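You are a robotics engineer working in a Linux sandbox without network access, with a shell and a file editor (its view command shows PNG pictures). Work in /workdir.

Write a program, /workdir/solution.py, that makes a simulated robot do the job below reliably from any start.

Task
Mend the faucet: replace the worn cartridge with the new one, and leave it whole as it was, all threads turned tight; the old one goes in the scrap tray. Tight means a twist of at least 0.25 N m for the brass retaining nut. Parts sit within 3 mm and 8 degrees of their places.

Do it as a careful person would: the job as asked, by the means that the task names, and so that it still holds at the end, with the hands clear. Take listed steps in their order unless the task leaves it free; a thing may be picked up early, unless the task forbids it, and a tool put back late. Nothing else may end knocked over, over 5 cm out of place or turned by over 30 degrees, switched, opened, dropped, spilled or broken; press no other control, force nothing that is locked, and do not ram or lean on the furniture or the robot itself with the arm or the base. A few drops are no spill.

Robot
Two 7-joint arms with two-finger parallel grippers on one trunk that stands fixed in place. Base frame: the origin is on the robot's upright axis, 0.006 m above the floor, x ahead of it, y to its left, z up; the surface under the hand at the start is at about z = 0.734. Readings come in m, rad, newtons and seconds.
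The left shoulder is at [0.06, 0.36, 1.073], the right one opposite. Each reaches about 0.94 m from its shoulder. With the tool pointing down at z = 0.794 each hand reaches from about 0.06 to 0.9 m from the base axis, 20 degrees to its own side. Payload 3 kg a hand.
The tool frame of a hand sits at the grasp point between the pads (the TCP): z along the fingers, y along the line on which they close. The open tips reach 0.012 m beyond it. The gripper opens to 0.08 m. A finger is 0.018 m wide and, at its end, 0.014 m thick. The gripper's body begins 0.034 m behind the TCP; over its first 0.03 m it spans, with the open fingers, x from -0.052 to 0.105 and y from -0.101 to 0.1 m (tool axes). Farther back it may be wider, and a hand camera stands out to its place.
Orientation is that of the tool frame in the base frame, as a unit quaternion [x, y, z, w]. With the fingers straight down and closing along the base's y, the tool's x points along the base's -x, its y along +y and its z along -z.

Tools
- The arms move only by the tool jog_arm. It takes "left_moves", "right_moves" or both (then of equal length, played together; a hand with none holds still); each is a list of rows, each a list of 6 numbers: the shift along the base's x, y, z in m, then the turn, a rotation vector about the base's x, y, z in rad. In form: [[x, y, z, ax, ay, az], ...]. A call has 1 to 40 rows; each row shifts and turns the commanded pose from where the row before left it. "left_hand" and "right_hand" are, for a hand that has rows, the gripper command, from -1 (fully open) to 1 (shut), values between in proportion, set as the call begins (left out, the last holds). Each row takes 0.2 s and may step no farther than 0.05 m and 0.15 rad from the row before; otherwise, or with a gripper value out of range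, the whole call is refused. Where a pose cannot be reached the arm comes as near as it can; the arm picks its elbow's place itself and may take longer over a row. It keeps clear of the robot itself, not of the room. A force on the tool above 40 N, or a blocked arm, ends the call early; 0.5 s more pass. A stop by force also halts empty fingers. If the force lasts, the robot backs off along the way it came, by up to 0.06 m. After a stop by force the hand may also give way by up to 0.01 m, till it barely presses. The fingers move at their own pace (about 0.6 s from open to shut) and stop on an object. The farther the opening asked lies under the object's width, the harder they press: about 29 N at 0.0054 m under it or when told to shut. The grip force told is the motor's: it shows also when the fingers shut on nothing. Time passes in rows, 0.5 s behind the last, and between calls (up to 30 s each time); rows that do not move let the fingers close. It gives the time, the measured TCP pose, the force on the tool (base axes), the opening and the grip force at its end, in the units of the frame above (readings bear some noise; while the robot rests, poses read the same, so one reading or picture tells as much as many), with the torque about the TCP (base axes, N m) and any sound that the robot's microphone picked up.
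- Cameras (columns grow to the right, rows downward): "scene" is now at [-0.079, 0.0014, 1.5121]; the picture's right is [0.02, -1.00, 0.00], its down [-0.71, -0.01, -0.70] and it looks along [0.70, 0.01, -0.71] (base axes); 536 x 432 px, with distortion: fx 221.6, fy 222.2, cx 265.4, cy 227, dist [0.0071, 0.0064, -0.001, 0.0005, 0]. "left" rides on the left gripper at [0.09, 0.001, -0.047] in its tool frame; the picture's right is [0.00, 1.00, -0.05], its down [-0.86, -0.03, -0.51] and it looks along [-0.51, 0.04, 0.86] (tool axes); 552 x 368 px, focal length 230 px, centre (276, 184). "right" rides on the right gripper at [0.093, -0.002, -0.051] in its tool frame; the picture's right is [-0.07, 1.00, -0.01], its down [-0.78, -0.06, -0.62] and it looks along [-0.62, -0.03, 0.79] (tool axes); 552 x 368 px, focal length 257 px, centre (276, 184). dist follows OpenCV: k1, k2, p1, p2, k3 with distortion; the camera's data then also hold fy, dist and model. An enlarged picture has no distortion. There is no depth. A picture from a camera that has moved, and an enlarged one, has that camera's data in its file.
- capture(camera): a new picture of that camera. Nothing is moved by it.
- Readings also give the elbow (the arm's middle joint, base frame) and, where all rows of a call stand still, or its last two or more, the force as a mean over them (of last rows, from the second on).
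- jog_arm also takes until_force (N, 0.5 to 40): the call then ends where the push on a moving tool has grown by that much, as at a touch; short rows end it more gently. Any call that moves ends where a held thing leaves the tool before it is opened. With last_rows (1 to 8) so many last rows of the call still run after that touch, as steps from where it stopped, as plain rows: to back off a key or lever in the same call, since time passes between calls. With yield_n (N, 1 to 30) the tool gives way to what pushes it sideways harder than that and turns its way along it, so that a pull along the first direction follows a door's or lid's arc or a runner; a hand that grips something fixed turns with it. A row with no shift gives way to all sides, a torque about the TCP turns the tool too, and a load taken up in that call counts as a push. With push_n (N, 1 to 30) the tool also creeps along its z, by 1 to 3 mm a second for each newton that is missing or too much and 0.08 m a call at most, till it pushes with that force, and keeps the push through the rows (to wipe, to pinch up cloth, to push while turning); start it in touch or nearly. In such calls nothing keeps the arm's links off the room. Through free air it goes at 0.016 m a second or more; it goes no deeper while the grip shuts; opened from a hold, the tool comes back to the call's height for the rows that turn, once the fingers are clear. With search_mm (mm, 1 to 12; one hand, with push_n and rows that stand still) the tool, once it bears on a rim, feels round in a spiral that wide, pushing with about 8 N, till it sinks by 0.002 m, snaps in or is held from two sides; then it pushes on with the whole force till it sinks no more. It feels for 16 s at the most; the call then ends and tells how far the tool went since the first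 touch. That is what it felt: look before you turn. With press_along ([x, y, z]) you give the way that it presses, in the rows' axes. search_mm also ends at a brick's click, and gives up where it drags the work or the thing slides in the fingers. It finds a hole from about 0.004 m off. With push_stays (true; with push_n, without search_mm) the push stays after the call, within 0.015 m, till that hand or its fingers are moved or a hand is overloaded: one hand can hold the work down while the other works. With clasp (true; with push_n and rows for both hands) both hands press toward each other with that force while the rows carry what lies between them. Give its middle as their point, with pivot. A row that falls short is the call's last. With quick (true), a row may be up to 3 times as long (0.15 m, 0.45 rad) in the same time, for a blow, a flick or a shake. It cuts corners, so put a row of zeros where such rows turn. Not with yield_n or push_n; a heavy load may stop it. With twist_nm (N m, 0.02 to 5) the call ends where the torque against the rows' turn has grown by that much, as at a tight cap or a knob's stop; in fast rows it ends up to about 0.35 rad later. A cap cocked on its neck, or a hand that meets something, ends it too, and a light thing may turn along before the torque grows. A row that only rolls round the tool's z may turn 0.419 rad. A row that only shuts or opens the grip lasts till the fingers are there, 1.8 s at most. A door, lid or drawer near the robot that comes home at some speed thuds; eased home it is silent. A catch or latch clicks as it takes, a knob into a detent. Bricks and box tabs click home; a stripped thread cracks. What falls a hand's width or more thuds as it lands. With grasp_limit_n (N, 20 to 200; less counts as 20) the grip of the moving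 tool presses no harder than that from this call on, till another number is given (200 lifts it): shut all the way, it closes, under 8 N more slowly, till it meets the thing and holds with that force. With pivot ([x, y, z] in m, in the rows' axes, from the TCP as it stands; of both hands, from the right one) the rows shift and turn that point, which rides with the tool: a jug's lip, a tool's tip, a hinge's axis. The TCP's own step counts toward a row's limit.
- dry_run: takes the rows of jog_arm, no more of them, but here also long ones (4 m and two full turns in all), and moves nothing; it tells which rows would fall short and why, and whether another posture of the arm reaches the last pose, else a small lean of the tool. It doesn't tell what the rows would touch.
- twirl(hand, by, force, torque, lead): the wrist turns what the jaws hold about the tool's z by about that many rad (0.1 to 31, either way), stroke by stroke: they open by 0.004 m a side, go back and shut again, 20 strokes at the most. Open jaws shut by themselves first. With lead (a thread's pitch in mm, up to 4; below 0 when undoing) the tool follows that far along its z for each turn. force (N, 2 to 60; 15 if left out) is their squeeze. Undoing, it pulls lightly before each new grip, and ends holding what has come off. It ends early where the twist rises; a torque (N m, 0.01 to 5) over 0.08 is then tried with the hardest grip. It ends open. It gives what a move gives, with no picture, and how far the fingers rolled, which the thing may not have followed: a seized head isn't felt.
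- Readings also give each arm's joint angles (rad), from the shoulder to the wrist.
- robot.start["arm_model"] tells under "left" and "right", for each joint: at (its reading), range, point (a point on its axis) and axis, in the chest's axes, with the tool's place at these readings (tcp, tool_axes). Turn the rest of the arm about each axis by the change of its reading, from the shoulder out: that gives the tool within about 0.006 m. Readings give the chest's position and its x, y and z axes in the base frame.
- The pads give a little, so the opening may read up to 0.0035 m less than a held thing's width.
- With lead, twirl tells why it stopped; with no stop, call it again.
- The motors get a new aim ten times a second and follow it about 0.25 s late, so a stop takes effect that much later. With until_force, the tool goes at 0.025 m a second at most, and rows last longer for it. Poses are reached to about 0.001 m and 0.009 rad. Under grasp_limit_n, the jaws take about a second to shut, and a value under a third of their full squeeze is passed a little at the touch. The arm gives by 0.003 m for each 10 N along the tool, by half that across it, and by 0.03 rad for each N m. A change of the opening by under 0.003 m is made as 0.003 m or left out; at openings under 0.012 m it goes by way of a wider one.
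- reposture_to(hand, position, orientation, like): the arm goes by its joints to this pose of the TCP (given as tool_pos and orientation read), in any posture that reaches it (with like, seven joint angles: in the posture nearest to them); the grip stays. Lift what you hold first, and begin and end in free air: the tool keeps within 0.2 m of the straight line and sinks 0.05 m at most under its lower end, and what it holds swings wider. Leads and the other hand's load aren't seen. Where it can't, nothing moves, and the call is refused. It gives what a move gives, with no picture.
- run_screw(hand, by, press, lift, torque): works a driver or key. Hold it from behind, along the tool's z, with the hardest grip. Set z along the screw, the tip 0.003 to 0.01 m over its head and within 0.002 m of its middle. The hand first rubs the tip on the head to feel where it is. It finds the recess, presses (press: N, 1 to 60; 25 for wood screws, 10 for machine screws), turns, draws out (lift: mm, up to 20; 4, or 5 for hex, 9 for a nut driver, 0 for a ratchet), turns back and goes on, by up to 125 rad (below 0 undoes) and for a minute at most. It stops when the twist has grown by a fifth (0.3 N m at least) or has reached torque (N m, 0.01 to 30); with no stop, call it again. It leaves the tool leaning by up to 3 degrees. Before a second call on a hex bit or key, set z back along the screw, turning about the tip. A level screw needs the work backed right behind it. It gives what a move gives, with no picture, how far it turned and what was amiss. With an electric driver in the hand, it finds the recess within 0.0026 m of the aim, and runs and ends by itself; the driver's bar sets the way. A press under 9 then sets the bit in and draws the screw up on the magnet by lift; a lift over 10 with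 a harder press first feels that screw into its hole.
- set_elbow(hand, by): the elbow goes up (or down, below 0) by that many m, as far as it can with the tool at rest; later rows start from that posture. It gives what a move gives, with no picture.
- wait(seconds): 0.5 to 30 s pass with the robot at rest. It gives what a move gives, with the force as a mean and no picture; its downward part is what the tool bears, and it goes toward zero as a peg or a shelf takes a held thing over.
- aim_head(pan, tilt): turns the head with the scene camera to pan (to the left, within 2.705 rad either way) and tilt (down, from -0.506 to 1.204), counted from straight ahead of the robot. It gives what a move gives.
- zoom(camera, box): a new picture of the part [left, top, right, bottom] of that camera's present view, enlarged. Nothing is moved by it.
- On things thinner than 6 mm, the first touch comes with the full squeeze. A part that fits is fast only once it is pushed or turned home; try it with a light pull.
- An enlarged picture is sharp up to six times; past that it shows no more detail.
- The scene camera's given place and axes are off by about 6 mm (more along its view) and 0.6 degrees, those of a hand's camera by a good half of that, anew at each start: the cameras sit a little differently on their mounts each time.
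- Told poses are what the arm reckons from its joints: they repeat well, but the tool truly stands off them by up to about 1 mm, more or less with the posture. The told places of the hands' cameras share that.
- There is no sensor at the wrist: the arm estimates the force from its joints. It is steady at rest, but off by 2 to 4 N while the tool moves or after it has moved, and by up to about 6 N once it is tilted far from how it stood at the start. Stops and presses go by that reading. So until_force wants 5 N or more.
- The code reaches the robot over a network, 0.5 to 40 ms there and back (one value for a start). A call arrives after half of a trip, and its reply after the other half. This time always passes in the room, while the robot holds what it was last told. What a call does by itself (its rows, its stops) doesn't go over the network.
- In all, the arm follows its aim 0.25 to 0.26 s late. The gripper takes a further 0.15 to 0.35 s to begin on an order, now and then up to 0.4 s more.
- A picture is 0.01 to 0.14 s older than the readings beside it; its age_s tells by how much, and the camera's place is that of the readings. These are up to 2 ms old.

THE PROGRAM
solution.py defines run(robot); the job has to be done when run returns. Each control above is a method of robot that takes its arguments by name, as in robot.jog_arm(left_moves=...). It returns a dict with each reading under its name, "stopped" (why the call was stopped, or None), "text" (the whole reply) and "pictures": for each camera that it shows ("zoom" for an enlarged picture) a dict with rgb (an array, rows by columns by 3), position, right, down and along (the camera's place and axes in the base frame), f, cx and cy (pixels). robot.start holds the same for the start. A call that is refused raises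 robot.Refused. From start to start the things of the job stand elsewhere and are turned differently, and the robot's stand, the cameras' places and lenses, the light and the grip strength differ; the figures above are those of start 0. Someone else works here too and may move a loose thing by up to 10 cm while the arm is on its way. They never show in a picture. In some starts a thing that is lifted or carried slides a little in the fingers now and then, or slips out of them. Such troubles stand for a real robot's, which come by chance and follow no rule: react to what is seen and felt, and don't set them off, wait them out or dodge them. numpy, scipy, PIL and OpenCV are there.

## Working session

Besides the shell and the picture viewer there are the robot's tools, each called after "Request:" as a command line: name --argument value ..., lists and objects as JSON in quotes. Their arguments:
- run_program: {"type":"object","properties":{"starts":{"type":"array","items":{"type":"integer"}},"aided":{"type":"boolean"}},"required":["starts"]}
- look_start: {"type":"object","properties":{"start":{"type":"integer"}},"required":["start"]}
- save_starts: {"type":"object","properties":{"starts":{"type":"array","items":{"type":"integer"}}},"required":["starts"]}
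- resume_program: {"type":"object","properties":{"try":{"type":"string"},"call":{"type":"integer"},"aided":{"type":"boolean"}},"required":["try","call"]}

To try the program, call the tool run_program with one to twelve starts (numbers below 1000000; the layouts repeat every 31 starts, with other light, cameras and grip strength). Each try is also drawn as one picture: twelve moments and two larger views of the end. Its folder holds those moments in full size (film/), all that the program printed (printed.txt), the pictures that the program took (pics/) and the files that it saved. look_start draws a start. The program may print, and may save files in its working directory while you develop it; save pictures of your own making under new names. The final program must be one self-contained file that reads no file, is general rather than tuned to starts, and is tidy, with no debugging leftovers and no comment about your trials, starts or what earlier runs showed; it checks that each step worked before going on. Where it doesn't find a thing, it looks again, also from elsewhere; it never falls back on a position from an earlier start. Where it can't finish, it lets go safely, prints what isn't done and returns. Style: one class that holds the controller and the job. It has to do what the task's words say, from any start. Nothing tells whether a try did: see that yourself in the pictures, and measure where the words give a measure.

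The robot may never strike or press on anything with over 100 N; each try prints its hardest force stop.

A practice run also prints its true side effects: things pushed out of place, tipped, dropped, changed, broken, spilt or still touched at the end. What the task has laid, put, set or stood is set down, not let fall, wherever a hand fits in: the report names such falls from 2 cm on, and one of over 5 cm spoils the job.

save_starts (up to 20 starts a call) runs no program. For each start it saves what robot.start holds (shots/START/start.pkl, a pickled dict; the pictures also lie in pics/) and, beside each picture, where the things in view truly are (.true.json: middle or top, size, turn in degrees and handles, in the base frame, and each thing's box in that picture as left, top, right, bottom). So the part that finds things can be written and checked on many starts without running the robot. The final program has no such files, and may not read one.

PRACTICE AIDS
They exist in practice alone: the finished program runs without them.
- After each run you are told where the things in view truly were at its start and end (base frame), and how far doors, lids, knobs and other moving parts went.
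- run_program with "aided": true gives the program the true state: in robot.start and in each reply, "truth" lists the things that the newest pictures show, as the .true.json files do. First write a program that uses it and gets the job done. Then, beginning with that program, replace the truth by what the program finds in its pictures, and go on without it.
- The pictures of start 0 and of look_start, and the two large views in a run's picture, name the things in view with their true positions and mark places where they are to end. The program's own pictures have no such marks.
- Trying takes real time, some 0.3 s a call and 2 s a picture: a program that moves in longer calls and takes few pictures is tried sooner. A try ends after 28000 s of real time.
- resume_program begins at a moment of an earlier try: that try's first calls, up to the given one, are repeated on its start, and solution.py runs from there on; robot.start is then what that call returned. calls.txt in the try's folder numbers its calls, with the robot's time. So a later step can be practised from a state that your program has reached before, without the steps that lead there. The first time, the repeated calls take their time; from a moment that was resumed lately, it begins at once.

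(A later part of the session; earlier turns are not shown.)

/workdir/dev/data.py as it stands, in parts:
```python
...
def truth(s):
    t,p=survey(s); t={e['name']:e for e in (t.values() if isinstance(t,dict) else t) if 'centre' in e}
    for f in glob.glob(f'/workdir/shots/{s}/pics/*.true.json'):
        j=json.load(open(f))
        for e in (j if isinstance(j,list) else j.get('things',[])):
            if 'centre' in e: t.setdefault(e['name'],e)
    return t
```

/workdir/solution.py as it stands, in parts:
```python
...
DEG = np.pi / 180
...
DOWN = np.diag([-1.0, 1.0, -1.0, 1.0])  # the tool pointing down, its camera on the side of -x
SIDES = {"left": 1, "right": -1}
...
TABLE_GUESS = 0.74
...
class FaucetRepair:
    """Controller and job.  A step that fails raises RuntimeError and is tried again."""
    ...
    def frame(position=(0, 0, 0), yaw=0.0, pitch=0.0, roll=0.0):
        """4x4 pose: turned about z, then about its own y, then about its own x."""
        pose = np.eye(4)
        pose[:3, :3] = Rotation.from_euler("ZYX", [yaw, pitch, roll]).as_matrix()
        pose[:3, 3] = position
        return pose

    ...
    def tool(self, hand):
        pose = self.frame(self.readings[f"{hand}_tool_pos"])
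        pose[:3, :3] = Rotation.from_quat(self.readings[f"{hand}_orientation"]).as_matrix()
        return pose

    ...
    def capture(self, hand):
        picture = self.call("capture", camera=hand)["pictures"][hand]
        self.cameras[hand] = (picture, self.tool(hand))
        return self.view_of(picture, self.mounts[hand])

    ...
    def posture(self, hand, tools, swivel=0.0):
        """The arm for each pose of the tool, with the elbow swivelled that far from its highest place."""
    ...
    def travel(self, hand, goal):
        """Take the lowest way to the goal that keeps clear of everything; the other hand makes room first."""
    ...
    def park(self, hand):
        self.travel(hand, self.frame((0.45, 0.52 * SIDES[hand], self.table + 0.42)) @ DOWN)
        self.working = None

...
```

```bash
cd /workdir && cat src/40_find.py dev/s1.py dev/load.py dev/data.py
```

```text
    # ------------------------------------------------------------------ the table from above

    def from_above(self, view, height):
        """The view's colours on the grid at that height over the table, and which cells it shows."""
        points = np.dstack([GRID, np.full(GRID.shape[:2], self.table + height)])
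        pixels = np.clip(self.project(view, points), -10, 5000)
        return self.sample(self.colours(view), pixels), self.in_picture(view, pixels)

    def marked(self, views, height, test):
        """The cells at that height whose colour passes the test, against the table's, in all views that show them."""
        passed, shown = np.ones(GRID.shape[:2], bool), np.zeros(GRID.shape[:2], int)
        middle = (np.abs(GRID - [0.64, 0]) < [0.28, 0.5]).all(2)
        for view in views:
            colours, seen = self.from_above(view, height)
            table = np.median(colours[seen & middle], 0) if (seen & middle).any() else np.zeros(3)
            passed &= test(cv2.medianBlur(colours, 3), table) | ~seen
            shown += seen
        return passed & (shown >= min(2, len(views))), shown

    def patches(self, mask, height):
        """A box on the table round each patch of the grid."""
        boxes = []
        for contour in cv2.findContours(mask.astype(np.uint8), cv2.RETR_LIST, cv2.CHAIN_APPROX_SIMPLE)[0]:
            if cv2.contourArea(contour, oriented=True) < 0:
                centre, sides, angle = cv2.minAreaRect(contour)
                pose = self.frame((*(GRID[0, 0] + CELL * np.array(centre)), self.table + height / 2), angle * DEG)
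                boxes.append((pose, np.array([*(CELL * (np.array(sides) + 1)), height]) / 2))
        return boxes

    def find_tray(self, views):
        """The scrap tray is the red thing of a tray's size."""
        red, _ = self.marked(views, 0.034, lambda colours, table: colours[..., 1] > (min(table[1], 0.6) + 1.05) / 2)
        red = cv2.morphologyEx(red.astype(np.uint8), cv2.MORPH_CLOSE, np.ones((5, 5), np.uint8))
        trays = [box for box in self.patches(red, 0.038)
                 if 0.058 < box[1][:2].max() < 0.088 and 0.044 < box[1][:2].min() < 0.07]
        if trays:
            self.tray = min(trays, key=lambda box: np.linalg.norm(box[0][:2, 3] - self.poses["faucet"][:2, 3]))
        return bool(trays)

    def find_new_cartridge(self, views):
        """The new cartridge is the blue thing of its size; returns its pose or None."""
        blue, _ = self.marked(views, 0.03, lambda colours, table: cv2.dilate(colours[..., 2], None, iterations=2)
                              > max(table[2] + 0.55, 0.1))
        feet = [np.array([*pose[:2, 3], self.table + 0.004]) for pose, half in self.patches(blue, 0.06)
                if 0.012 < half[:2].max() < 0.06]
        if feet:
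            return self.frame(min(feet, key=lambda foot: np.linalg.norm(foot - self.poses["faucet"][:3, 3])))
        return None

    def map_table(self, views):
        """Where the table is bare, and which other things lie on it."""

        def foreign(colours, table):
            return np.linalg.norm((colours - table) / [0.5, 0.1, 0.14], axis=2) > 1

        covered, shown = self.marked(views, 0.0, foreign)
        covered = cv2.morphologyEx(covered.astype(np.uint8), cv2.MORPH_OPEN, np.ones((4, 4), np.uint8))
        self.bare = CELL * cv2.distanceTransform(((covered == 0) & (shown >= 2)).astype(np.uint8), cv2.DIST_L2, 5)
        self.clutter = []
        known = self.obstacles()
        self.clutter = [(pose, half) for pose, half in self.patches(covered, 0.075)
                        if 0.015 < half[:2].max() < 0.055 and self.distance(pose[:3, 3], known, flat=True) > 0.05]

    def find_standing(self, views, name, centre, spread):
        """The pose of a large thing that stands, turned any way, within the spread of the centre; or None."""
        model, slack = self.model_of(name), (0.02, 0.02, 0.015, 0, 0, 0.2)
        guesses = [self.frame((*centre, self.table), yaw) for yaw in np.arange(0, 360, 6) * DEG]
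        rough, _ = self.fit(views, model, guesses, (*spread, 0), 0.012, slack, tries=8, tolerance=2.5)
        guesses = [rough @ self.frame(yaw=yaw) for yaw in np.array([-4, 0, 4, 180]) * DEG]
        pose, match = self.fit(views, model, guesses, (0.012, 0.012, 0.018), 0.006, slack, tolerance=2.5)
        return pose if match > GOOD_MATCH else None

    def set_faucet(self, pose):
        """Note the faucet's pose; the parts on it go along."""
        self.poses["faucet"] = self.poses["body"] = pose
        for name in self.mounted:
            self.poses[name] = self.seat(name)

    def seat(self, name):
        return self.poses["faucet"] @ self.frame(self.size(name, "seat") * UP)

    def survey(self):
        """Look over the whole table from above, from more places if something is missed."""
        views = []
        for places in ([(0.62, 0.33), (0.5, 0.08)], [(0.42, 0.3), (0.66, 0.12)], [(0.55, 0.45), (0.56, 0.2)]):
            for hand in sorted(SIDES, key=lambda hand: hand != self.working):
                for x, y in places:
                    self.travel(hand, self.frame((x, y * SIDES[hand], TABLE_GUESS + 0.45), 0, 18 * DEG) @ DOWN)
                    views.append(self.capture(hand))
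            faucet = self.find_standing(views, "faucet", (0.67, 0), (0.24, 0.34))
            if faucet is None:
                continue
            if self.calibrated:
                faucet[2, 3] = self.table
            self.table = faucet[2, 3]
            self.set_faucet(faucet)
            found = {"leaflet": self.find_standing(views, "leaflet", faucet[:2, 3], (0.4, 0.24))}
            if "new cartridge" not in self.poses:
                found["new cartridge"] = self.find_new_cartridge(views)
            self.poses.update({name: pose for name, pose in found.items() if pose is not None})
            if self.find_tray(views) and all(pose is not None for pose in found.values()):
                self.map_table(views)
                return views
        raise RuntimeError("faucet, leaflet, scrap tray and new cartridge were not all found")

import pickle
def run(robot):
    c=FaucetRepair(robot); pics=[]; truth={}
    oc=c.call
    def call(control,**k):
        r=oc(control,**k)
        for t in r.get('truth') or []:
            if 'centre' in t: truth[t['name']]=t
        print(control,r['time_s'],r['stopped'],k if control!='jog_arm' else '',r['left_elbow'],r['right_elbow'],[l for l in r['text'].split('\n') if not l.startswith(('left','right','chest','head','time_s'))] if control=='set_elbow' else '')
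        return r
    c.call=call
    for h in SIDES:
        print(h,c.tool(h)[:3,3]); c.park(h)
    for places in ([(0.62, 0.33), (0.5, 0.08)], [(0.42, 0.3), (0.66, 0.12)]):
        for h in sorted(SIDES, key=lambda hand: hand != c.working):
            for x,y in places:
                c.travel(h, c.frame((x, y * SIDES[h], TABLE_GUESS + 0.45), 0, 18 * DEG) @ DOWN); pics.append(c.capture(h).picture)
                a=c.posture(h,c.tool(h)[None]); print(a.span,a.turn,a.elbow,c.readings[h+'_joint angles'])
    pickle.dump((truth,pics),open('survey.pkl','wb'))
    print('\n'*3000)
import glob,sys,types,numpy as np,cv2
src=''.join(open(f).read() for f in sorted(glob.glob('/workdir/src/[0-9]*.py')))
open('/workdir/dev/sol.py','w').write(src)
import sol
from sol import *
np.set_printoptions(precision=4,suppress=True,linewidth=200)
def bare(scale=1.0):
    c=object.__new__(FaucetRepair); c.scale=scale; return c
def draw(c,v,model,pose,z=1,col=(0,255,0),im=None):
    if im is None: im=cv2.resize(v.rgb,None,fx=z,fy=z,interpolation=cv2.INTER_CUBIC).copy()
    for u in c.drawn(v,model,pose)[1]:
        if np.abs(u).max()<5000: cv2.circle(im,(int(round((u[0]+.5)*z-.5)),int(round((u[1]+.5)*z-.5))),1,col,-1)
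    return im
def save(ims,cols,f='/workdir/pics/m.png',k=1):
    h=max(i.shape[0] for i in ims);w=max(i.shape[1] for i in ims); rows=-(-len(ims)//cols)
    W=np.zeros((rows*h,cols*w,3),np.uint8)
    for n,i in enumerate(ims): W[n//cols*h:n//cols*h+i.shape[0],n%cols*w:n%cols*w+i.shape[1]]=i
    cv2.imwrite(f,cv2.resize(W,None,fx=k,fy=k,interpolation=cv2.INTER_AREA)[...,::-1])
import json,glob,numpy as np
from PIL import Image
def pic(f):
    p=json.load(open(f[:-4]+'.json')); p={k:(np.array(v) if isinstance(v,list) else v) for k,v in p.items()}; p['rgb']=np.array(Image.open(f).convert('RGB')); return p
def survey(s):
    d=glob.glob(f'/workdir/runs/01[34]_start{s}')[0]
    t=json.load(open(d+'/truth.json'))['truth']
    return t,[pic(f) for f in sorted(glob.glob(d+'/pics/*.png'))[3:]]
def truth(s):
    t,p=survey(s); t={e['name']:e for e in (t.values() if isinstance(t,dict) else t) if 'centre' in e}
    for f in glob.glob(f'/workdir/shots/{s}/pics/*.true.json'):
        j=json.load(open(f))
        for e in (j if isinstance(j,list) else j.get('things',[])):
            if 'centre' in e: t.setdefault(e['name'],e)
    return t
```

Request:
run_program --starts '[0,1,2,3,4,5,6,7]' --aided true

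```text
start 0: the program crashed; ended at 7 s after 4 calls; force stops 0; side effects: none; picture: runs/020_start0/film.png
truly, at the start (base frame, m): kitchen faucet middle [0.631, 0.008, 0.794], turned -92.0 degrees; new cartridge middle [0.692, -0.226, 0.777], turned -162.0 degrees; dome cover middle [0.647, -0.014, 0.854], turned -92.0 degrees; faucet lever middle [0.629, 0.017, 0.895], turned -92.0 degrees; scrap tray top [0.623, 0.239, 0.738], turned -80.0 degrees; scrap tray middle [0.623, 0.239, 0.752], turned -80.0 degrees; red bumper box middle [0.512, -0.374, 0.746], turned -72.0 degrees
truly, at the end (base frame, m): kitchen faucet middle [0.631, 0.008, 0.794], turned -92.0 degrees; new cartridge middle [0.692, -0.226, 0.777], turned -162.0 degrees; dome cover middle [0.647, -0.014, 0.854], turned -92.0 degrees; faucet lever middle [0.629, 0.017, 0.895], turned -92.0 degrees; scrap tray top [0.623, 0.239, 0.738], turned -80.0 degrees; red bumper box middle [0.512, -0.374, 0.746], turned -72.0 degrees
left [0.5815 0.1881 1.0789]
jog_arm 2.5 None  [-0.009, 0.3791, 1.3919] [0.0141, -0.3529, 1.396] 
right [ 0.4816 -0.2485  1.1512]
jog_arm 5.2 None  [-0.009, 0.3791, 1.3919] [-0.0068, -0.3719, 1.392] 
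jog_arm 7.1 None  [0.211, 0.349, 1.3619] [-0.006, -0.372, 1.3929] 
Traceback (most recent call last):
  File "solution.py", line 761, in run
    c.travel(h, c.frame((x, y * SIDES[h], TABLE_GUESS + 0.45), 0, 18 * DEG) @ DOWN); pics.append(c.capture(h).picture)
                                                                                                 ~~~~~~~~~^^^
  File "solution.py", line 429, in capture
    picture = self.call("capture", camera=hand)["pictures"][hand]
              ~~~~~~~~~^^^^^^^^^^^^^^^^^^^^^^^^
  File "solution.py", line 753, in call
    print(control,r['time_s'],r['stopped'],k if control!='jog_arm' else '',r['left_elbow'],r['right_elbow'],[l for l in r['text'].split('\n') if not l.startswith(('left','right','chest','head','time_s'))] if control=='set_elbow' else '')
                  ~^^^^^^^^^^
KeyError: 'time_s'

start 1: the program crashed; ended at 7 s after 4 calls; force stops 0; side effects: none; picture: runs/020_start1/film.png
truly, at the start (base frame, m): kitchen faucet middle [0.681, -0.136, 0.798], turned 69.0 degrees; new cartridge middle [0.797, 0.096, 0.782], turned -90.0 degrees; dome cover middle [0.673, -0.112, 0.854], turned 69.0 degrees; faucet lever middle [0.68, -0.144, 0.892], turned 69.0 degrees; scrap tray top [0.683, -0.355, 0.746], turned 86.0 degrees; faucet leaflet middle [0.461, -0.099, 0.875], turned 73.0 degrees; white parts tray middle [0.806, 0.113, 0.751], turned 88.0 degrees
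truly, at the end (base frame, m): kitchen faucet middle [0.681, -0.136, 0.798], turned 69.0 degrees; new cartridge middle [0.797, 0.096, 0.782], turned -90.0 degrees; dome cover middle [0.673, -0.112, 0.854], turned 69.0 degrees; faucet lever middle [0.68, -0.144, 0.892], turned 69.0 degrees; scrap tray top [0.683, -0.355, 0.746], turned 86.0 degrees
left [0.6014 0.1844 1.1039]
jog_arm 2.7 None  [-0.0079, 0.3781, 1.392] [0.015, -0.358, 1.3961] 
right [ 0.4855 -0.2617  1.161 ]
jog_arm 4.6 None  [-0.0079, 0.3781, 1.392] [-0.0091, -0.3761, 1.3919] 
jog_arm 6.5 None  [0.2119, 0.3491, 1.3619] [-0.0091, -0.3761, 1.3919] 
Traceback (most recent call last):
  File "solution.py", line 761, in run
    c.travel(h, c.frame((x, y * SIDES[h], TABLE_GUESS + 0.45), 0, 18 * DEG) @ DOWN); pics.append(c.capture(h).picture)
                                                                                                 ~~~~~~~~~^^^
  File "solution.py", line 429, in capture
    picture = self.call("capture", camera=hand)["pictures"][hand]
              ~~~~~~~~~^^^^^^^^^^^^^^^^^^^^^^^^
  File "solution.py", line 753, in call
    print(control,r['time_s'],r['stopped'],k if control!='jog_arm' else '',r['left_elbow'],r['right_elbow'],[l for l in r['text'].split('\n') if not l.startswith(('left','right','chest','head','time_s'))] if control=='set_elbow' else '')
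                  ~^^^^^^^^^^
KeyError: 'time_s'

start 2: the program crashed; ended at 7 s after 4 calls; force stops 0; side effects: none; picture: runs/020_start2/film.png
truly, at the start (base frame, m): kitchen faucet middle [0.696, -0.032, 0.807], turned -96.0 degrees; new cartridge middle [0.577, -0.27, 0.79], turned 48.0 degrees; dome cover middle [0.711, -0.055, 0.867], turned -96.0 degrees; faucet lever middle [0.694, -0.023, 0.908], turned -96.0 degrees; scrap tray top [0.749, 0.193, 0.752], turned -97.0 degrees; white parts tray middle [0.58, -0.252, 0.757], turned -128.0 degrees; red bumper box middle [0.395, -0.339, 0.761], turned -92.0 degrees
truly, at the end (base frame, m): kitchen faucet middle [0.696, -0.032, 0.807], turned -96.0 degrees; new cartridge middle [0.577, -0.27, 0.79], turned 48.0 degrees; dome cover middle [0.711, -0.055, 0.867], turned -96.0 degrees; faucet lever middle [0.694, -0.023, 0.908], turned -96.0 degrees; scrap tray top [0.749, 0.193, 0.752], turned -97.0 degrees; red bumper box middle [0.395, -0.339, 0.761], turned -92.0 degrees
left [0.6159 0.1618 1.195 ]
jog_arm 2.6 None  [-0.0101, 0.3799, 1.3909] [0.029, -0.352, 1.3979] 
right [ 0.4881 -0.2154  1.1518]
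jog_arm 4.7 None  [-0.0101, 0.3799, 1.3909] [-0.008, -0.3759, 1.3921] 
jog_arm 7.4 None  [0.211, 0.349, 1.362] [-0.008, -0.3759, 1.3921] 
Traceback (most recent call last):
  File "solution.py", line 761, in run
    c.travel(h, c.frame((x, y * SIDES[h], TABLE_GUESS + 0.45), 0, 18 * DEG) @ DOWN); pics.append(c.capture(h).picture)
                                                                                                 ~~~~~~~~~^^^
  File "solution.py", line 429, in capture
    picture = self.call("capture", camera=hand)["pictures"][hand]
              ~~~~~~~~~^^^^^^^^^^^^^^^^^^^^^^^^
  File "solution.py", line 753, in call
    print(control,r['time_s'],r['stopped'],k if control!='jog_arm' else '',r['left_elbow'],r['right_elbow'],[l for l in r['text'].split('\n') if not l.startswith(('left','right','chest','head','time_s'))] if control=='set_elbow' else '')
                  ~^^^^^^^^^^
KeyError: 'time_s'

start 3: the program crashed; ended at 6 s after 4 calls; force stops 0; side effects: none; picture: runs/020_start3/film.png
truly, at the start (base frame, m): kitchen faucet middle [0.701, -0.02, 0.791], turned -125.0 degrees; new cartridge middle [0.601, -0.248, 0.777], turned -49.0 degrees; dome cover middle [0.703, -0.045, 0.846], turned -125.0 degrees; faucet lever middle [0.703, -0.012, 0.882], turned -125.0 degrees; scrap tray top [0.615, 0.222, 0.742], turned -107.0 degrees; scrap tray middle [0.615, 0.222, 0.756], turned -107.0 degrees; white parts tray middle [0.578, -0.235, 0.747], turned -107.0 degrees; red bumper box middle [0.429, -0.361, 0.751], turned -81.0 degrees
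truly, at the end (base frame, m): kitchen faucet middle [0.701, -0.02, 0.791], turned -125.0 degrees; new cartridge middle [0.601, -0.248, 0.777], turned -49.0 degrees; dome cover middle [0.703, -0.045, 0.846], turned -125.0 degrees; faucet lever middle [0.703, -0.012, 0.882], turned -125.0 degrees; scrap tray top [0.615, 0.222, 0.742], turned -107.0 degrees; red bumper box middle [0.429, -0.361, 0.751], turned -81.0 degrees
left [0.6325 0.2417 1.1075]
jog_arm 2.3 None  [-0.0081, 0.3719, 1.3919] [0.044, -0.348, 1.3989] 
right [ 0.4987 -0.2136  1.1181]
jog_arm 4.4 None  [-0.0069, 0.3719, 1.3919] [-0.007, -0.3738, 1.3918] 
jog_arm 6.4 None  [0.2129, 0.3521, 1.3619] [-0.008, -0.3739, 1.3918] 
Traceback (most recent call last):
  File "solution.py", line 761, in run
    c.travel(h, c.frame((x, y * SIDES[h], TABLE_GUESS + 0.45), 0, 18 * DEG) @ DOWN); pics.append(c.capture(h).picture)
                                                                                                 ~~~~~~~~~^^^
  File "solution.py", line 429, in capture
    picture = self.call("capture", camera=hand)["pictures"][hand]
              ~~~~~~~~~^^^^^^^^^^^^^^^^^^^^^^^^
  File "solution.py", line 753, in call
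    print(control,r['time_s'],r['stopped'],k if control!='jog_arm' else '',r['left_elbow'],r['right_elbow'],[l for l in r['text'].split('\n') if not l.startswith(('left','right','chest','head','time_s'))] if control=='set_elbow' else '')
                  ~^^^^^^^^^^
KeyError: 'time_s'

start 4: the program crashed; ended at 7 s after 4 calls; force stops 0; side effects: none; picture: runs/020_start4/film.png
truly, at the start (base frame, m): kitchen faucet middle [0.571, 0.029, 0.804], turned -104.0 degrees; new cartridge middle [0.594, -0.246, 0.788], turned -55.0 degrees; dome cover middle [0.582, 0.005, 0.862], turned -104.0 degrees; faucet lever middle [0.57, 0.037, 0.901], turned -104.0 degrees; scrap tray top [0.602, 0.269, 0.751], turned -56.0 degrees; white parts tray middle [0.575, -0.229, 0.756], turned -66.0 degrees; scrap tray middle [0.602, 0.269, 0.765], turned -56.0 degrees; red bumper box middle [0.409, -0.329, 0.759], turned -80.0 degrees
truly, at the end (base frame, m): kitchen faucet middle [0.571, 0.029, 0.804], turned -104.0 degrees; new cartridge middle [0.594, -0.246, 0.788], turned -55.0 degrees; dome cover middle [0.582, 0.005, 0.862], turned -104.0 degrees; faucet lever middle [0.57, 0.037, 0.901], turned -104.0 degrees; scrap tray top [0.602, 0.269, 0.751], turned -56.0 degrees; scrap tray middle [0.602, 0.269, 0.765], turned -56.0 degrees; red bumper box middle [0.409, -0.329, 0.759], turned -80.0 degrees
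left [0.5004 0.1787 1.1615]
jog_arm 2.5 None  [-0.0099, 0.3809, 1.3912] [0.102, -0.3482, 1.3969] 
right [ 0.5725 -0.2515  1.1699]
jog_arm 4.8 None  [-0.0099, 0.3809, 1.3912] [-0.0072, -0.3719, 1.3931] 
jog_arm 7.4 None  [0.21, 0.349, 1.3629] [-0.0069, -0.372, 1.392] 
Traceback (most recent call last):
  File "solution.py", line 761, in run
    c.travel(h, c.frame((x, y * SIDES[h], TABLE_GUESS + 0.45), 0, 18 * DEG) @ DOWN); pics.append(c.capture(h).picture)
                                                                                                 ~~~~~~~~~^^^
  File "solution.py", line 429, in capture
    picture = self.call("capture", camera=hand)["pictures"][hand]
              ~~~~~~~~~^^^^^^^^^^^^^^^^^^^^^^^^
  File "solution.py", line 753, in call
    print(control,r['time_s'],r['stopped'],k if control!='jog_arm' else '',r['left_elbow'],r['right_elbow'],[l for l in r['text'].split('\n') if not l.startswith(('left','right','chest','head','time_s'))] if control=='set_elbow' else '')
                  ~^^^^^^^^^^
KeyError: 'time_s'

start 5: the program crashed; ended at 8 s after 4 calls; force stops 0; side effects: none; picture: runs/020_start5/film.png
truly, at the start (base frame, m): kitchen faucet middle [0.754, 0.106, 0.8], turned 119.0 degrees; new cartridge middle [0.726, 0.337, 0.784], turned 129.0 degrees; dome cover middle [0.73, 0.116, 0.856], turned 119.0 degrees; faucet lever middle [0.76, 0.101, 0.893], turned 119.0 degrees; scrap tray top [0.804, -0.113, 0.749], turned 84.0 degrees; faucet leaflet middle [0.479, 0.108, 0.877], turned 85.0 degrees; white parts tray middle [0.75, 0.351, 0.753], turned 123.0 degrees
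truly, at the end (base frame, m): kitchen faucet middle [0.754, 0.106, 0.8], turned 119.0 degrees; new cartridge middle [0.726, 0.337, 0.784], turned 129.0 degrees; dome cover middle [0.73, 0.116, 0.856], turned 119.0 degrees; faucet lever middle [0.76, 0.101, 0.893], turned 119.0 degrees; scrap tray top [0.804, -0.113, 0.749], turned 84.0 degrees; faucet leaflet middle [0.479, 0.108, 0.877], turned 85.0 degrees
left [0.55   0.2888 1.0791]
jog_arm 2.7 None  [-0.006, 0.3711, 1.393] [0.1022, -0.3371, 1.3959] 
right [ 0.5389 -0.1381  1.1568]
jog_arm 5.2 None  [-0.006, 0.3711, 1.393] [-0.0131, -0.3899, 1.3898] 
jog_arm 7.9 None  [0.2112, 0.3519, 1.3621] [-0.0119, -0.3899, 1.39] 
Traceback (most recent call last):
  File "solution.py", line 761, in run
    c.travel(h, c.frame((x, y * SIDES[h], TABLE_GUESS + 0.45), 0, 18 * DEG) @ DOWN); pics.append(c.capture(h).picture)
                                                                                                 ~~~~~~~~~^^^
  File "solution.py", line 429, in capture
    picture = self.call("capture", camera=hand)["pictures"][hand]
              ~~~~~~~~~^^^^^^^^^^^^^^^^^^^^^^^^
  File "solution.py", line 753, in call
    print(control,r['time_s'],r['stopped'],k if control!='jog_arm' else '',r['left_elbow'],r['right_elbow'],[l for l in r['text'].split('\n') if not l.startswith(('left','right','chest','head','time_s'))] if control=='set_elbow' else '')
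                  ~^^^^^^^^^^
KeyError: 'time_s'

start 6: the program crashed; ended at 9 s after 4 calls; force stops 0; side effects: none; picture: runs/020_start6/film.png
truly, at the start (base frame, m): kitchen faucet middle [0.549, 0.062, 0.802], turned -83.0 degrees; new cartridge middle [0.664, -0.23, 0.785], turned -3.0 degrees; dome cover middle [0.569, 0.043, 0.862], turned -83.0 degrees; faucet lever middle [0.546, 0.07, 0.903], turned -83.0 degrees; scrap tray top [0.642, 0.288, 0.747], turned -80.0 degrees; white parts tray middle [0.665, -0.205, 0.752], turned -95.0 degrees; scrap tray middle [0.642, 0.288, 0.761], turned -80.0 degrees; red bumper box middle [0.41, -0.345, 0.755], turned -53.0 degrees
truly, at the end (base frame, m): kitchen faucet middle [0.549, 0.062, 0.802], turned -83.0 degrees; new cartridge middle [0.664, -0.23, 0.785], turned -3.0 degrees; dome cover middle [0.569, 0.043, 0.862], turned -83.0 degrees; faucet lever middle [0.546, 0.07, 0.903], turned -83.0 degrees; scrap tray top [0.642, 0.288, 0.747], turned -80.0 degrees; scrap tray middle [0.642, 0.288, 0.761], turned -80.0 degrees; red bumper box middle [0.41, -0.345, 0.755], turned -53.0 degrees
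left [0.4963 0.2012 1.1437]
jog_arm 3.1 None  [-0.007, 0.377, 1.3918] [0.1099, -0.3431, 1.3949] 
right [ 0.5701 -0.2167  1.1342]
jog_arm 6.2 None  [-0.007, 0.377, 1.3918] [-0.0079, -0.377, 1.392] 
jog_arm 8.9 None  [0.2109, 0.3512, 1.363] [-0.0079, -0.377, 1.392] 
Traceback (most recent call last):
  File "solution.py", line 761, in run
    c.travel(h, c.frame((x, y * SIDES[h], TABLE_GUESS + 0.45), 0, 18 * DEG) @ DOWN); pics.append(c.capture(h).picture)
                                                                                                 ~~~~~~~~~^^^
  File "solution.py", line 429, in capture
    picture = self.call("capture", camera=hand)["pictures"][hand]
              ~~~~~~~~~^^^^^^^^^^^^^^^^^^^^^^^^
  File "solution.py", line 753, in call
    print(control,r['time_s'],r['stopped'],k if control!='jog_arm' else '',r['left_elbow'],r['right_elbow'],[l for l in r['text'].split('\n') if not l.startswith(('left','right','chest','head','time_s'))] if control=='set_elbow' else '')
                  ~^^^^^^^^^^
KeyError: 'time_s'

start 7: the program crashed; ended at 9 s after 4 calls; force stops 0; side effects: none; picture: runs/020_start7/film.png
truly, at the start (base frame, m): kitchen faucet middle [0.775, 0.021, 0.804], turned 95.0 degrees; new cartridge middle [0.839, 0.237, 0.788], turned 115.0 degrees; dome cover middle [0.757, 0.04, 0.86], turned 95.0 degrees; faucet lever middle [0.778, 0.013, 0.898], turned 95.0 degrees; scrap tray top [0.842, -0.259, 0.752], turned 102.0 degrees; faucet leaflet middle [0.516, 0.015, 0.881], turned 96.0 degrees; white parts tray middle [0.826, 0.26, 0.757], turned 74.0 degrees
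truly, at the end (base frame, m): kitchen faucet middle [0.775, 0.021, 0.804], turned 95.0 degrees; new cartridge middle [0.839, 0.237, 0.788], turned 115.0 degrees; dome cover middle [0.757, 0.04, 0.86], turned 95.0 degrees; faucet lever middle [0.778, 0.013, 0.898], turned 95.0 degrees; scrap tray top [0.842, -0.259, 0.752], turned 102.0 degrees
left [0.6144 0.2146 1.0846]
jog_arm 3.1 None  [-0.0071, 0.373, 1.3919] [0.0421, -0.35, 1.3988] 
right [ 0.5062 -0.2409  1.1387]
jog_arm 6.0 None  [-0.0071, 0.374, 1.3919] [-0.0049, -0.372, 1.393] 
jog_arm 8.7 None  [0.2098, 0.352, 1.3629] [-0.0049, -0.372, 1.393] 
Traceback (most recent call last):
  File "solution.py", line 761, in run
    c.travel(h, c.frame((x, y * SIDES[h], TABLE_GUESS + 0.45), 0, 18 * DEG) @ DOWN); pics.append(c.capture(h).picture)
                                                                                                 ~~~~~~~~~^^^
  File "solution.py", line 429, in capture
    picture = self.call("capture", camera=hand)["pictures"][hand]
              ~~~~~~~~~^^^^^^^^^^^^^^^^^^^^^^^^
  File "solution.py", line 753, in call
    print(control,r['time_s'],r['stopped'],k if control!='jog_arm' else '',r['left_elbow'],r['right_elbow'],[l for l in r['text'].split('\n') if not l.startswith(('left','right','chest','head','time_s'))] if control=='set_elbow' else '')
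                  ~^^^^^^^^^^
KeyError: 'time_s'
```

```bash
cd /workdir && cat > dev/wrap.py <<'EOF'

import pickle, traceback, time
def wrapped_run(robot, job):
    """dev: logs every call to log.txt, keeps pictures and truth, pads the output"""
    np.set_printoptions(precision=4,suppress=True,linewidth=220)
    c=FaucetRepair(robot); c.truth={}; c.kept=[]; c.n=0; log=open('log.txt','w'); c.logf=log
    def note(*a): print(*a,file=log,flush=True)
    c.note=note
    for t in robot.start.get('truth') or []:
        if 'centre' in t: c.truth[t['name']]=t
    class R:
        Refused=robot.Refused; start=robot.start
        def __getattr__(s,control):
            def f(**k):
                c.n+=1
                r=getattr(robot,control)(**k)
                for t in r.get('truth') or []:
                    if 'centre' in t: c.truth[t['name']]=t
                h=k.get('hand') or k.get('camera') or ('left' if 'left_moves' in k else 'right' if 'right_moves' in k else c.working or 'left')
                if 'time_s' in r:
                    rows=k.get(h+'_moves'); o={a:b for a,b in k.items() if not a.endswith('_moves')}
                    extra=[l for l in r['text'].split('\n') if l and not l.startswith(('left_','right_','chest','head ','time_s'))]
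                    note(f"  #{c.n} {r['time_s']} {control} {h[0]}",(len(rows),np.round(np.sum(rows,0)*[1e3,1e3,1e3,57.3,57.3,57.3],1).tolist()) if rows else '',o or '','->',r[h+'_tool_pos'],'F',r[h+'_wrist_force'],'M',r[h+'_torque'],'w',r[h+'_grip_width'],r[h+'_finger_force'],'q7',r[h+'_joint angles'][6],extra or '')
                else: note(f"  #{c.n} {control}",k)
                return r
            return f
    c.robot=R()
    try: job(c)
    except BaseException: note(traceback.format_exc()); print('CRASH',traceback.format_exc()[-600:])
    note('cpu',time.process_time())
    pickle.dump((c.truth,c.kept),open('kept.pkl','wb'))
    print('\n'*3000)
EOF
cat > dev/s1.py <<'EOF'
def job(c):
    for h in SIDES: c.park(h)
    for places in ([(0.62, 0.33), (0.5, 0.08)], [(0.42, 0.3), (0.66, 0.12)]):
        for h in sorted(SIDES, key=lambda hand: hand != c.working):
            for x,y in places:
                c.travel(h, c.frame((x, y * SIDES[h], TABLE_GUESS + 0.45), 0, 18 * DEG) @ DOWN); c.kept.append(c.capture(h).picture)
                a=c.posture(h,c.tool(h)[None]); c.note(a.span,a.turn,a.elbow,c.readings[h+'_elbow'],c.readings[h+'_joint angles'])
def run(robot): wrapped_run(robot,job)
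EOF
cat src/[0-9]*.py dev/wrap.py dev/s1.py > solution.py && python -c "import ast;ast.parse(open('solution.py').read())"
```

```text
(no output)
```

Request:
run_program --starts '[0,1]' --aided true

```text
start 0: the program ran to its end; ended at 31 s after 20 calls; force stops 0; side effects: none; picture: runs/021_start0/film.png
truly, at the start (base frame, m): kitchen faucet middle [0.631, 0.008, 0.794], turned -92.0 degrees; new cartridge middle [0.692, -0.226, 0.777], turned -162.0 degrees; dome cover middle [0.647, -0.014, 0.854], turned -92.0 degrees; faucet lever middle [0.629, 0.017, 0.895], turned -92.0 degrees; scrap tray top [0.623, 0.239, 0.738], turned -80.0 degrees; scrap tray middle [0.623, 0.239, 0.752], turned -80.0 degrees; red bumper box middle [0.512, -0.374, 0.746], turned -72.0 degrees
truly, at the end (base frame, m): kitchen faucet middle [0.631, 0.008, 0.794], turned -92.0 degrees; new cartridge middle [0.692, -0.226, 0.777], turned -162.0 degrees; dome cover middle [0.647, -0.014, 0.854], turned -92.0 degrees; faucet lever middle [0.629, 0.017, 0.895], turned -92.0 degrees; scrap tray top [0.623, 0.239, 0.738], turned -80.0 degrees; red bumper box middle [0.512, -0.374, 0.746], turned -72.0 degrees

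start 1: the program ran to its end; ended at 30 s after 20 calls; force stops 0; side effects: none; picture: runs/021_start1/film.png
truly, at the start (base frame, m): kitchen faucet middle [0.681, -0.136, 0.798], turned 69.0 degrees; new cartridge middle [0.797, 0.096, 0.782], turned -90.0 degrees; dome cover middle [0.673, -0.112, 0.854], turned 69.0 degrees; faucet lever middle [0.68, -0.144, 0.892], turned 69.0 degrees; scrap tray top [0.683, -0.355, 0.746], turned 86.0 degrees; faucet leaflet middle [0.461, -0.099, 0.875], turned 73.0 degrees; white parts tray middle [0.806, 0.113, 0.751], turned 88.0 degrees
truly, at the end (base frame, m): kitchen faucet middle [0.681, -0.136, 0.798], turned 69.0 degrees; new cartridge middle [0.797, 0.096, 0.782], turned -90.0 degrees; dome cover middle [0.673, -0.112, 0.854], turned 69.0 degrees; faucet lever middle [0.68, -0.144, 0.892], turned 69.0 degrees; scrap tray top [0.683, -0.355, 0.746], turned 86.0 degrees
```

```bash
cd /workdir && cut -c1-260 runs/021_start1/log.txt
```

```text
  #1 2.7 jog_arm l (10, [-151.4, 335.6, 56.1, 0.0, 0.0, 0.0])  -> [0.4497, 0.5203, 1.16] F [1.8, -2.9, 1.2] M [0.41, -0.08, -0.07] w 0.08 0.0 q7 -0.281 ["left joints allow a turn about the tool's z of: [4.189, -2.618]"]
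  #2 4.6 jog_arm r (7, [-35.5, -258.3, -1.0, 0.0, 0.1, 0.1])  -> [0.4495, -0.5205, 1.1607] F [0.9, 0.5, 1.7] M [-0.06, 0.12, -0.04] w 0.08 0.0 q7 -0.286 ["right joints allow a turn about the tool's z of: [2.618, -4.189]"]
  #3 6.5 jog_arm l (7, [170.2, -190.4, 30.3, 0.0, 18.0, 0.0])  -> [0.6197, 0.3297, 1.1902] F [-1.6, -1.8, 0.8] M [0.09, -0.37, -0.33] w 0.08 0.0 q7 0.045 ["left joints allow a turn about the tool's z of: [3.665, -2.094]"]
  #4 capture {'camera': 'left'}
[0.6396] [0.8394] [[0.2114 0.3527 1.3623]] [0.2119, 0.3491, 1.3619] [0.106, 0.23, -0.068, 1.421, 0.026, 1.808, 0.045]
  #5 8.4 jog_arm l (7, [-119.7, -249.7, -0.2, -0.1, -0.1, -0.2])  -> [0.5009, 0.08, 1.1901] F [1.6, -0.1, -0.7] M [-0.16, 0.05, -0.02] w 0.08 0.0 q7 0.51 ["left joints allow a turn about the tool's z of: [4.014, -1.571]"]
  #6 capture {'camera': 'left'}
[0.5979] [1.2916] [[0.1488 0.311  1.3834]] [0.15, 0.3131, 1.383] [0.358, 0.061, 0.152, 1.653, 0.14, 1.707, 0.51]
  #7 11.5 jog_arm l (12, [-50.9, 440.0, -30.1, -0.2, -18.1, 0.1])  -> [0.4501, 0.5207, 1.1598] F [0.7, -1.1, 1.3] M [0.09, -0.12, -0.15] w 0.08 0.0 q7 -0.253 ["left joints allow a turn about the tool's z of: [4.189, -2.443]"]
  #8 14.2 jog_arm r (7, [170.6, 190.1, 29.5, 0.0, 18.1, 0.1])  -> [0.6204, -0.3306, 1.19] F [-0.5, -2.5, 0.2] M [0.32, 0.04, -0.26] w 0.08 0.0 q7 0.038 ["right joints allow a turn about the tool's z of: [2.094, -3.665]"]
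  #9 capture {'camera': 'right'}
[0.6405] [-0.832] [[ 0.2127 -0.3528  1.3616]] [0.2121, -0.3499, 1.362] [0.094, 0.232, -0.054, 1.417, 0.023, 1.81, 0.038]
  #10 16.9 jog_arm r (7, [-120.4, 250.6, 0.0, 0.1, -0.2, -0.1])  -> [0.5005, -0.0797, 1.1896] F [0.0, -1.2, 0.6] M [0.13, 0.04, -0.08] w 0.08 0.0 q7 0.506 ["right joints allow a turn about the tool's z of: [1.571, -4.014]"]
  #11 capture {'camera': 'right'}
[0.5968] [-1.2881] [[ 0.1481 -0.3116  1.3837]] [0.1491, -0.3141, 1.384] [0.344, 0.058, 0.164, 1.658, 0.147, 1.702, 0.506]
  #12 19.4 jog_arm r (6, [-80.5, -220.3, 0.4, -0.1, -0.1, -0.2])  -> [0.4204, -0.2989, 1.19] F [1.0, -2.6, 1.0] M [0.35, 0.16, -0.1] w 0.08 0.0 q7 0.159 ["right joints allow a turn about the tool's z of: [2.094, -5.061]"]
  #13 capture {'camera': 'right'}
[0.485] [-0.9358] [[ 0.0132 -0.3666  1.3962]] [0.0141, -0.371, 1.396] [0.18, -0.401, -0.031, 2.138, 0.037, 1.716, 0.159]
  #14 22.3 jog_arm r (8, [239.6, 178.9, 0.0, 0.1, -0.1, 0.3])  -> [0.6587, -0.1214, 1.1913] F [0.5, -1.1, 0.6] M [0.19, 0.17, -0.05] w 0.08 0.0 q7 0.387 ["right joints allow a turn about the tool's z of: [1.745, -4.189]"]
  #15 capture {'camera': 'right'}
[0.7068] [-1.1545] [[ 0.2938 -0.2774  1.2855]] [0.295, -0.2811, 1.285] [0.297, 0.609, 0.08, 0.843, 0.072, 1.981, 0.387]
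  #16 26.0 jog_arm r (12, [-208.7, -398.6, -31.3, -0.1, -17.8, -0.1])  -> [0.4521, -0.5178, 1.1592] F [-0.7, -0.4, 0.9] M [-0.02, -0.08, -0.14] w 0.08 0.0 q7 -0.26 ["right joints allow a turn about the tool's z of: [2.443, -4.189]"]
  #17 27.7 jog_arm l (6, [-30.2, -220.5, 30.2, 0.4, 18.0, 0.1])  -> [0.4203, 0.2999, 1.19] F [0.4, -0.6, -0.2] M [-0.08, -0.16, -0.05] w 0.08 0.0 q7 0.152 ["left joints allow a turn about the tool's z of: [5.061, -2.094]"]
  #18 capture {'camera': 'left'}
[0.4843] [0.9289] [[0.0122 0.3667 1.396 ]] [0.013, 0.371, 1.3959] [0.178, -0.403, -0.03, 2.14, 0.033, 1.712, 0.152]
  #19 30.1 jog_arm l (8, [239.7, -179.9, 0.0, -0.1, 0.2, 0.0])  -> [0.6605, 0.1197, 1.189] F [1.0, -2.1, 0.4] M [0.11, 0.03, -0.22] w 0.08 0.1 q7 0.389 ["left joints allow a turn about the tool's z of: [4.189, -1.745]"]
  #20 capture {'camera': 'left'}
[0.7078] [1.1584] [[0.2962 0.276  1.2823]] [0.2969, 0.2798, 1.2829] [0.297, 0.618, 0.082, 0.833, 0.07, 1.981, 0.389]
cpu 0.46164513
```

Request:
run_program --starts '[2,3,4,5,6,7,8]' --aided true

```text
start 2: the program ran to its end; ended at 28 s after 20 calls; force stops 0; side effects: none; picture: runs/022_start2/film.png
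truly, at the start (base frame, m): kitchen faucet middle [0.696, -0.032, 0.807], turned -96.0 degrees; new cartridge middle [0.577, -0.27, 0.79], turned 48.0 degrees; dome cover middle [0.711, -0.055, 0.867], turned -96.0 degrees; faucet lever middle [0.694, -0.023, 0.908], turned -96.0 degrees; scrap tray top [0.749, 0.193, 0.752], turned -97.0 degrees; white parts tray middle [0.58, -0.252, 0.757], turned -128.0 degrees; red bumper box middle [0.395, -0.339, 0.761], turned -92.0 degrees
truly, at the end (base frame, m): kitchen faucet middle [0.696, -0.032, 0.807], turned -96.0 degrees; new cartridge middle [0.577, -0.27, 0.79], turned 48.0 degrees; dome cover middle [0.711, -0.055, 0.867], turned -96.0 degrees; faucet lever middle [0.694, -0.023, 0.908], turned -96.0 degrees; scrap tray top [0.749, 0.193, 0.752], turned -97.0 degrees; red bumper box middle [0.395, -0.339, 0.761], turned -92.0 degrees; scrap tray middle [0.749, 0.193, 0.764], turned -97.0 degrees

start 3: the program ran to its end; ended at 27 s after 20 calls; force stops 0; side effects: none; picture: runs/022_start3/film.png
truly, at the start (base frame, m): kitchen faucet middle [0.701, -0.02, 0.791], turned -125.0 degrees; new cartridge middle [0.601, -0.248, 0.777], turned -49.0 degrees; dome cover middle [0.703, -0.045, 0.846], turned -125.0 degrees; faucet lever middle [0.703, -0.012, 0.882], turned -125.0 degrees; scrap tray top [0.615, 0.222, 0.742], turned -107.0 degrees; scrap tray middle [0.615, 0.222, 0.756], turned -107.0 degrees; white parts tray middle [0.578, -0.235, 0.747], turned -107.0 degrees; red bumper box middle [0.429, -0.361, 0.751], turned -81.0 degrees
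truly, at the end (base frame, m): kitchen faucet middle [0.701, -0.02, 0.791], turned -125.0 degrees; new cartridge middle [0.601, -0.248, 0.777], turned -49.0 degrees; dome cover middle [0.703, -0.045, 0.846], turned -125.0 degrees; faucet lever middle [0.703, -0.012, 0.882], turned -125.0 degrees; scrap tray top [0.615, 0.222, 0.742], turned -107.0 degrees; red bumper box middle [0.429, -0.361, 0.751], turned -81.0 degrees

start 4: the program ran to its end; ended at 32 s after 20 calls; force stops 0; side effects: none; picture: runs/022_start4/film.png
truly, at the start (base frame, m): kitchen faucet middle [0.571, 0.029, 0.804], turned -104.0 degrees; new cartridge middle [0.594, -0.246, 0.788], turned -55.0 degrees; dome cover middle [0.582, 0.005, 0.862], turned -104.0 degrees; faucet lever middle [0.57, 0.037, 0.901], turned -104.0 degrees; scrap tray top [0.602, 0.269, 0.751], turned -56.0 degrees; white parts tray middle [0.575, -0.229, 0.756], turned -66.0 degrees; scrap tray middle [0.602, 0.269, 0.765], turned -56.0 degrees; red bumper box middle [0.409, -0.329, 0.759], turned -80.0 degrees
truly, at the end (base frame, m): kitchen faucet middle [0.571, 0.029, 0.804], turned -104.0 degrees; new cartridge middle [0.594, -0.246, 0.788], turned -55.0 degrees; dome cover middle [0.582, 0.005, 0.862], turned -104.0 degrees; faucet lever middle [0.57, 0.037, 0.901], turned -104.0 degrees; scrap tray top [0.602, 0.269, 0.751], turned -56.0 degrees; faucet leaflet middle [0.88, -0.018, 0.879], turned -102.0 degrees; red bumper box middle [0.409, -0.329, 0.759], turned -80.0 degrees

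start 5: the program ran to its end; ended at 33 s after 20 calls; force stops 0; side effects: none; picture: runs/022_start5/film.png
truly, at the start (base frame, m): kitchen faucet middle [0.754, 0.106, 0.8], turned 119.0 degrees; new cartridge middle [0.726, 0.337, 0.784], turned 129.0 degrees; dome cover middle [0.73, 0.116, 0.856], turned 119.0 degrees; faucet lever middle [0.76, 0.101, 0.893], turned 119.0 degrees; scrap tray top [0.804, -0.113, 0.749], turned 84.0 degrees; faucet leaflet middle [0.479, 0.108, 0.877], turned 85.0 degrees; white parts tray middle [0.75, 0.351, 0.753], turned 123.0 degrees
truly, at the end (base frame, m): kitchen faucet middle [0.754, 0.106, 0.8], turned 119.0 degrees; new cartridge middle [0.726, 0.337, 0.784], turned 129.0 degrees; dome cover middle [0.73, 0.116, 0.856], turned 119.0 degrees; faucet lever middle [0.76, 0.101, 0.893], turned 119.0 degrees; scrap tray top [0.804, -0.113, 0.749], turned 84.0 degrees; faucet leaflet middle [0.479, 0.108, 0.877], turned 85.0 degrees

start 6: the program ran to its end; ended at 32 s after 20 calls; force stops 0; side effects: none; picture: runs/022_start6/film.png
truly, at the start (base frame, m): kitchen faucet middle [0.549, 0.062, 0.802], turned -83.0 degrees; new cartridge middle [0.664, -0.23, 0.785], turned -3.0 degrees; dome cover middle [0.569, 0.043, 0.862], turned -83.0 degrees; faucet lever middle [0.546, 0.07, 0.903], turned -83.0 degrees; scrap tray top [0.642, 0.288, 0.747], turned -80.0 degrees; white parts tray middle [0.665, -0.205, 0.752], turned -95.0 degrees; scrap tray middle [0.642, 0.288, 0.761], turned -80.0 degrees; red bumper box middle [0.41, -0.345, 0.755], turned -53.0 degrees
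truly, at the end (base frame, m): kitchen faucet middle [0.549, 0.062, 0.802], turned -83.0 degrees; new cartridge middle [0.664, -0.23, 0.785], turned -3.0 degrees; dome cover middle [0.569, 0.043, 0.862], turned -83.0 degrees; faucet lever middle [0.546, 0.07, 0.903], turned -83.0 degrees; scrap tray top [0.642, 0.288, 0.747], turned -80.0 degrees; faucet leaflet middle [0.891, 0.046, 0.876], turned -91.0 degrees; red bumper box middle [0.41, -0.345, 0.755], turned -53.0 degrees

start 7: the program ran to its end; ended at 29 s after 20 calls; force stops 0; side effects: none; picture: runs/022_start7/film.png
truly, at the start (base frame, m): kitchen faucet middle [0.775, 0.021, 0.804], turned 95.0 degrees; new cartridge middle [0.839, 0.237, 0.788], turned 115.0 degrees; dome cover middle [0.757, 0.04, 0.86], turned 95.0 degrees; faucet lever middle [0.778, 0.013, 0.898], turned 95.0 degrees; scrap tray top [0.842, -0.259, 0.752], turned 102.0 degrees; faucet leaflet middle [0.516, 0.015, 0.881], turned 96.0 degrees; white parts tray middle [0.826, 0.26, 0.757], turned 74.0 degrees
truly, at the end (base frame, m): kitchen faucet middle [0.775, 0.021, 0.804], turned 95.0 degrees; new cartridge middle [0.839, 0.237, 0.788], turned 115.0 degrees; dome cover middle [0.757, 0.04, 0.86], turned 95.0 degrees; faucet lever middle [0.778, 0.013, 0.898], turned 95.0 degrees; scrap tray top [0.842, -0.259, 0.752], turned 102.0 degrees; faucet leaflet middle [0.516, 0.015, 0.881], turned 96.0 degrees

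start 8: the program ran to its end; ended at 28 s after 20 calls; force stops 0; side effects: none; picture: runs/022_start8/film.png
truly, at the start (base frame, m): kitchen faucet middle [0.661, -0.077, 0.789], turned -100.0 degrees; new cartridge middle [0.581, -0.273, 0.773], turned -45.0 degrees; dome cover middle [0.674, -0.1, 0.848], turned -100.0 degrees; faucet lever middle [0.66, -0.068, 0.887], turned -100.0 degrees; scrap tray top [0.592, 0.22, 0.736], turned -84.0 degrees; scrap tray middle [0.592, 0.22, 0.748], turned -84.0 degrees; faucet leaflet middle [0.888, -0.052, 0.864], turned -90.0 degrees; red bumper box middle [0.403, -0.419, 0.744], turned -81.0 degrees; white parts tray middle [0.593, -0.273, 0.74], turned -88.0 degrees
truly, at the end (base frame, m): kitchen faucet middle [0.661, -0.077, 0.789], turned -100.0 degrees; new cartridge middle [0.581, -0.273, 0.773], turned -45.0 degrees; dome cover middle [0.674, -0.1, 0.848], turned -100.0 degrees; faucet lever middle [0.66, -0.068, 0.887], turned -100.0 degrees; scrap tray top [0.592, 0.22, 0.736], turned -84.0 degrees; red bumper box middle [0.403, -0.419, 0.744], turned -81.0 degrees
```

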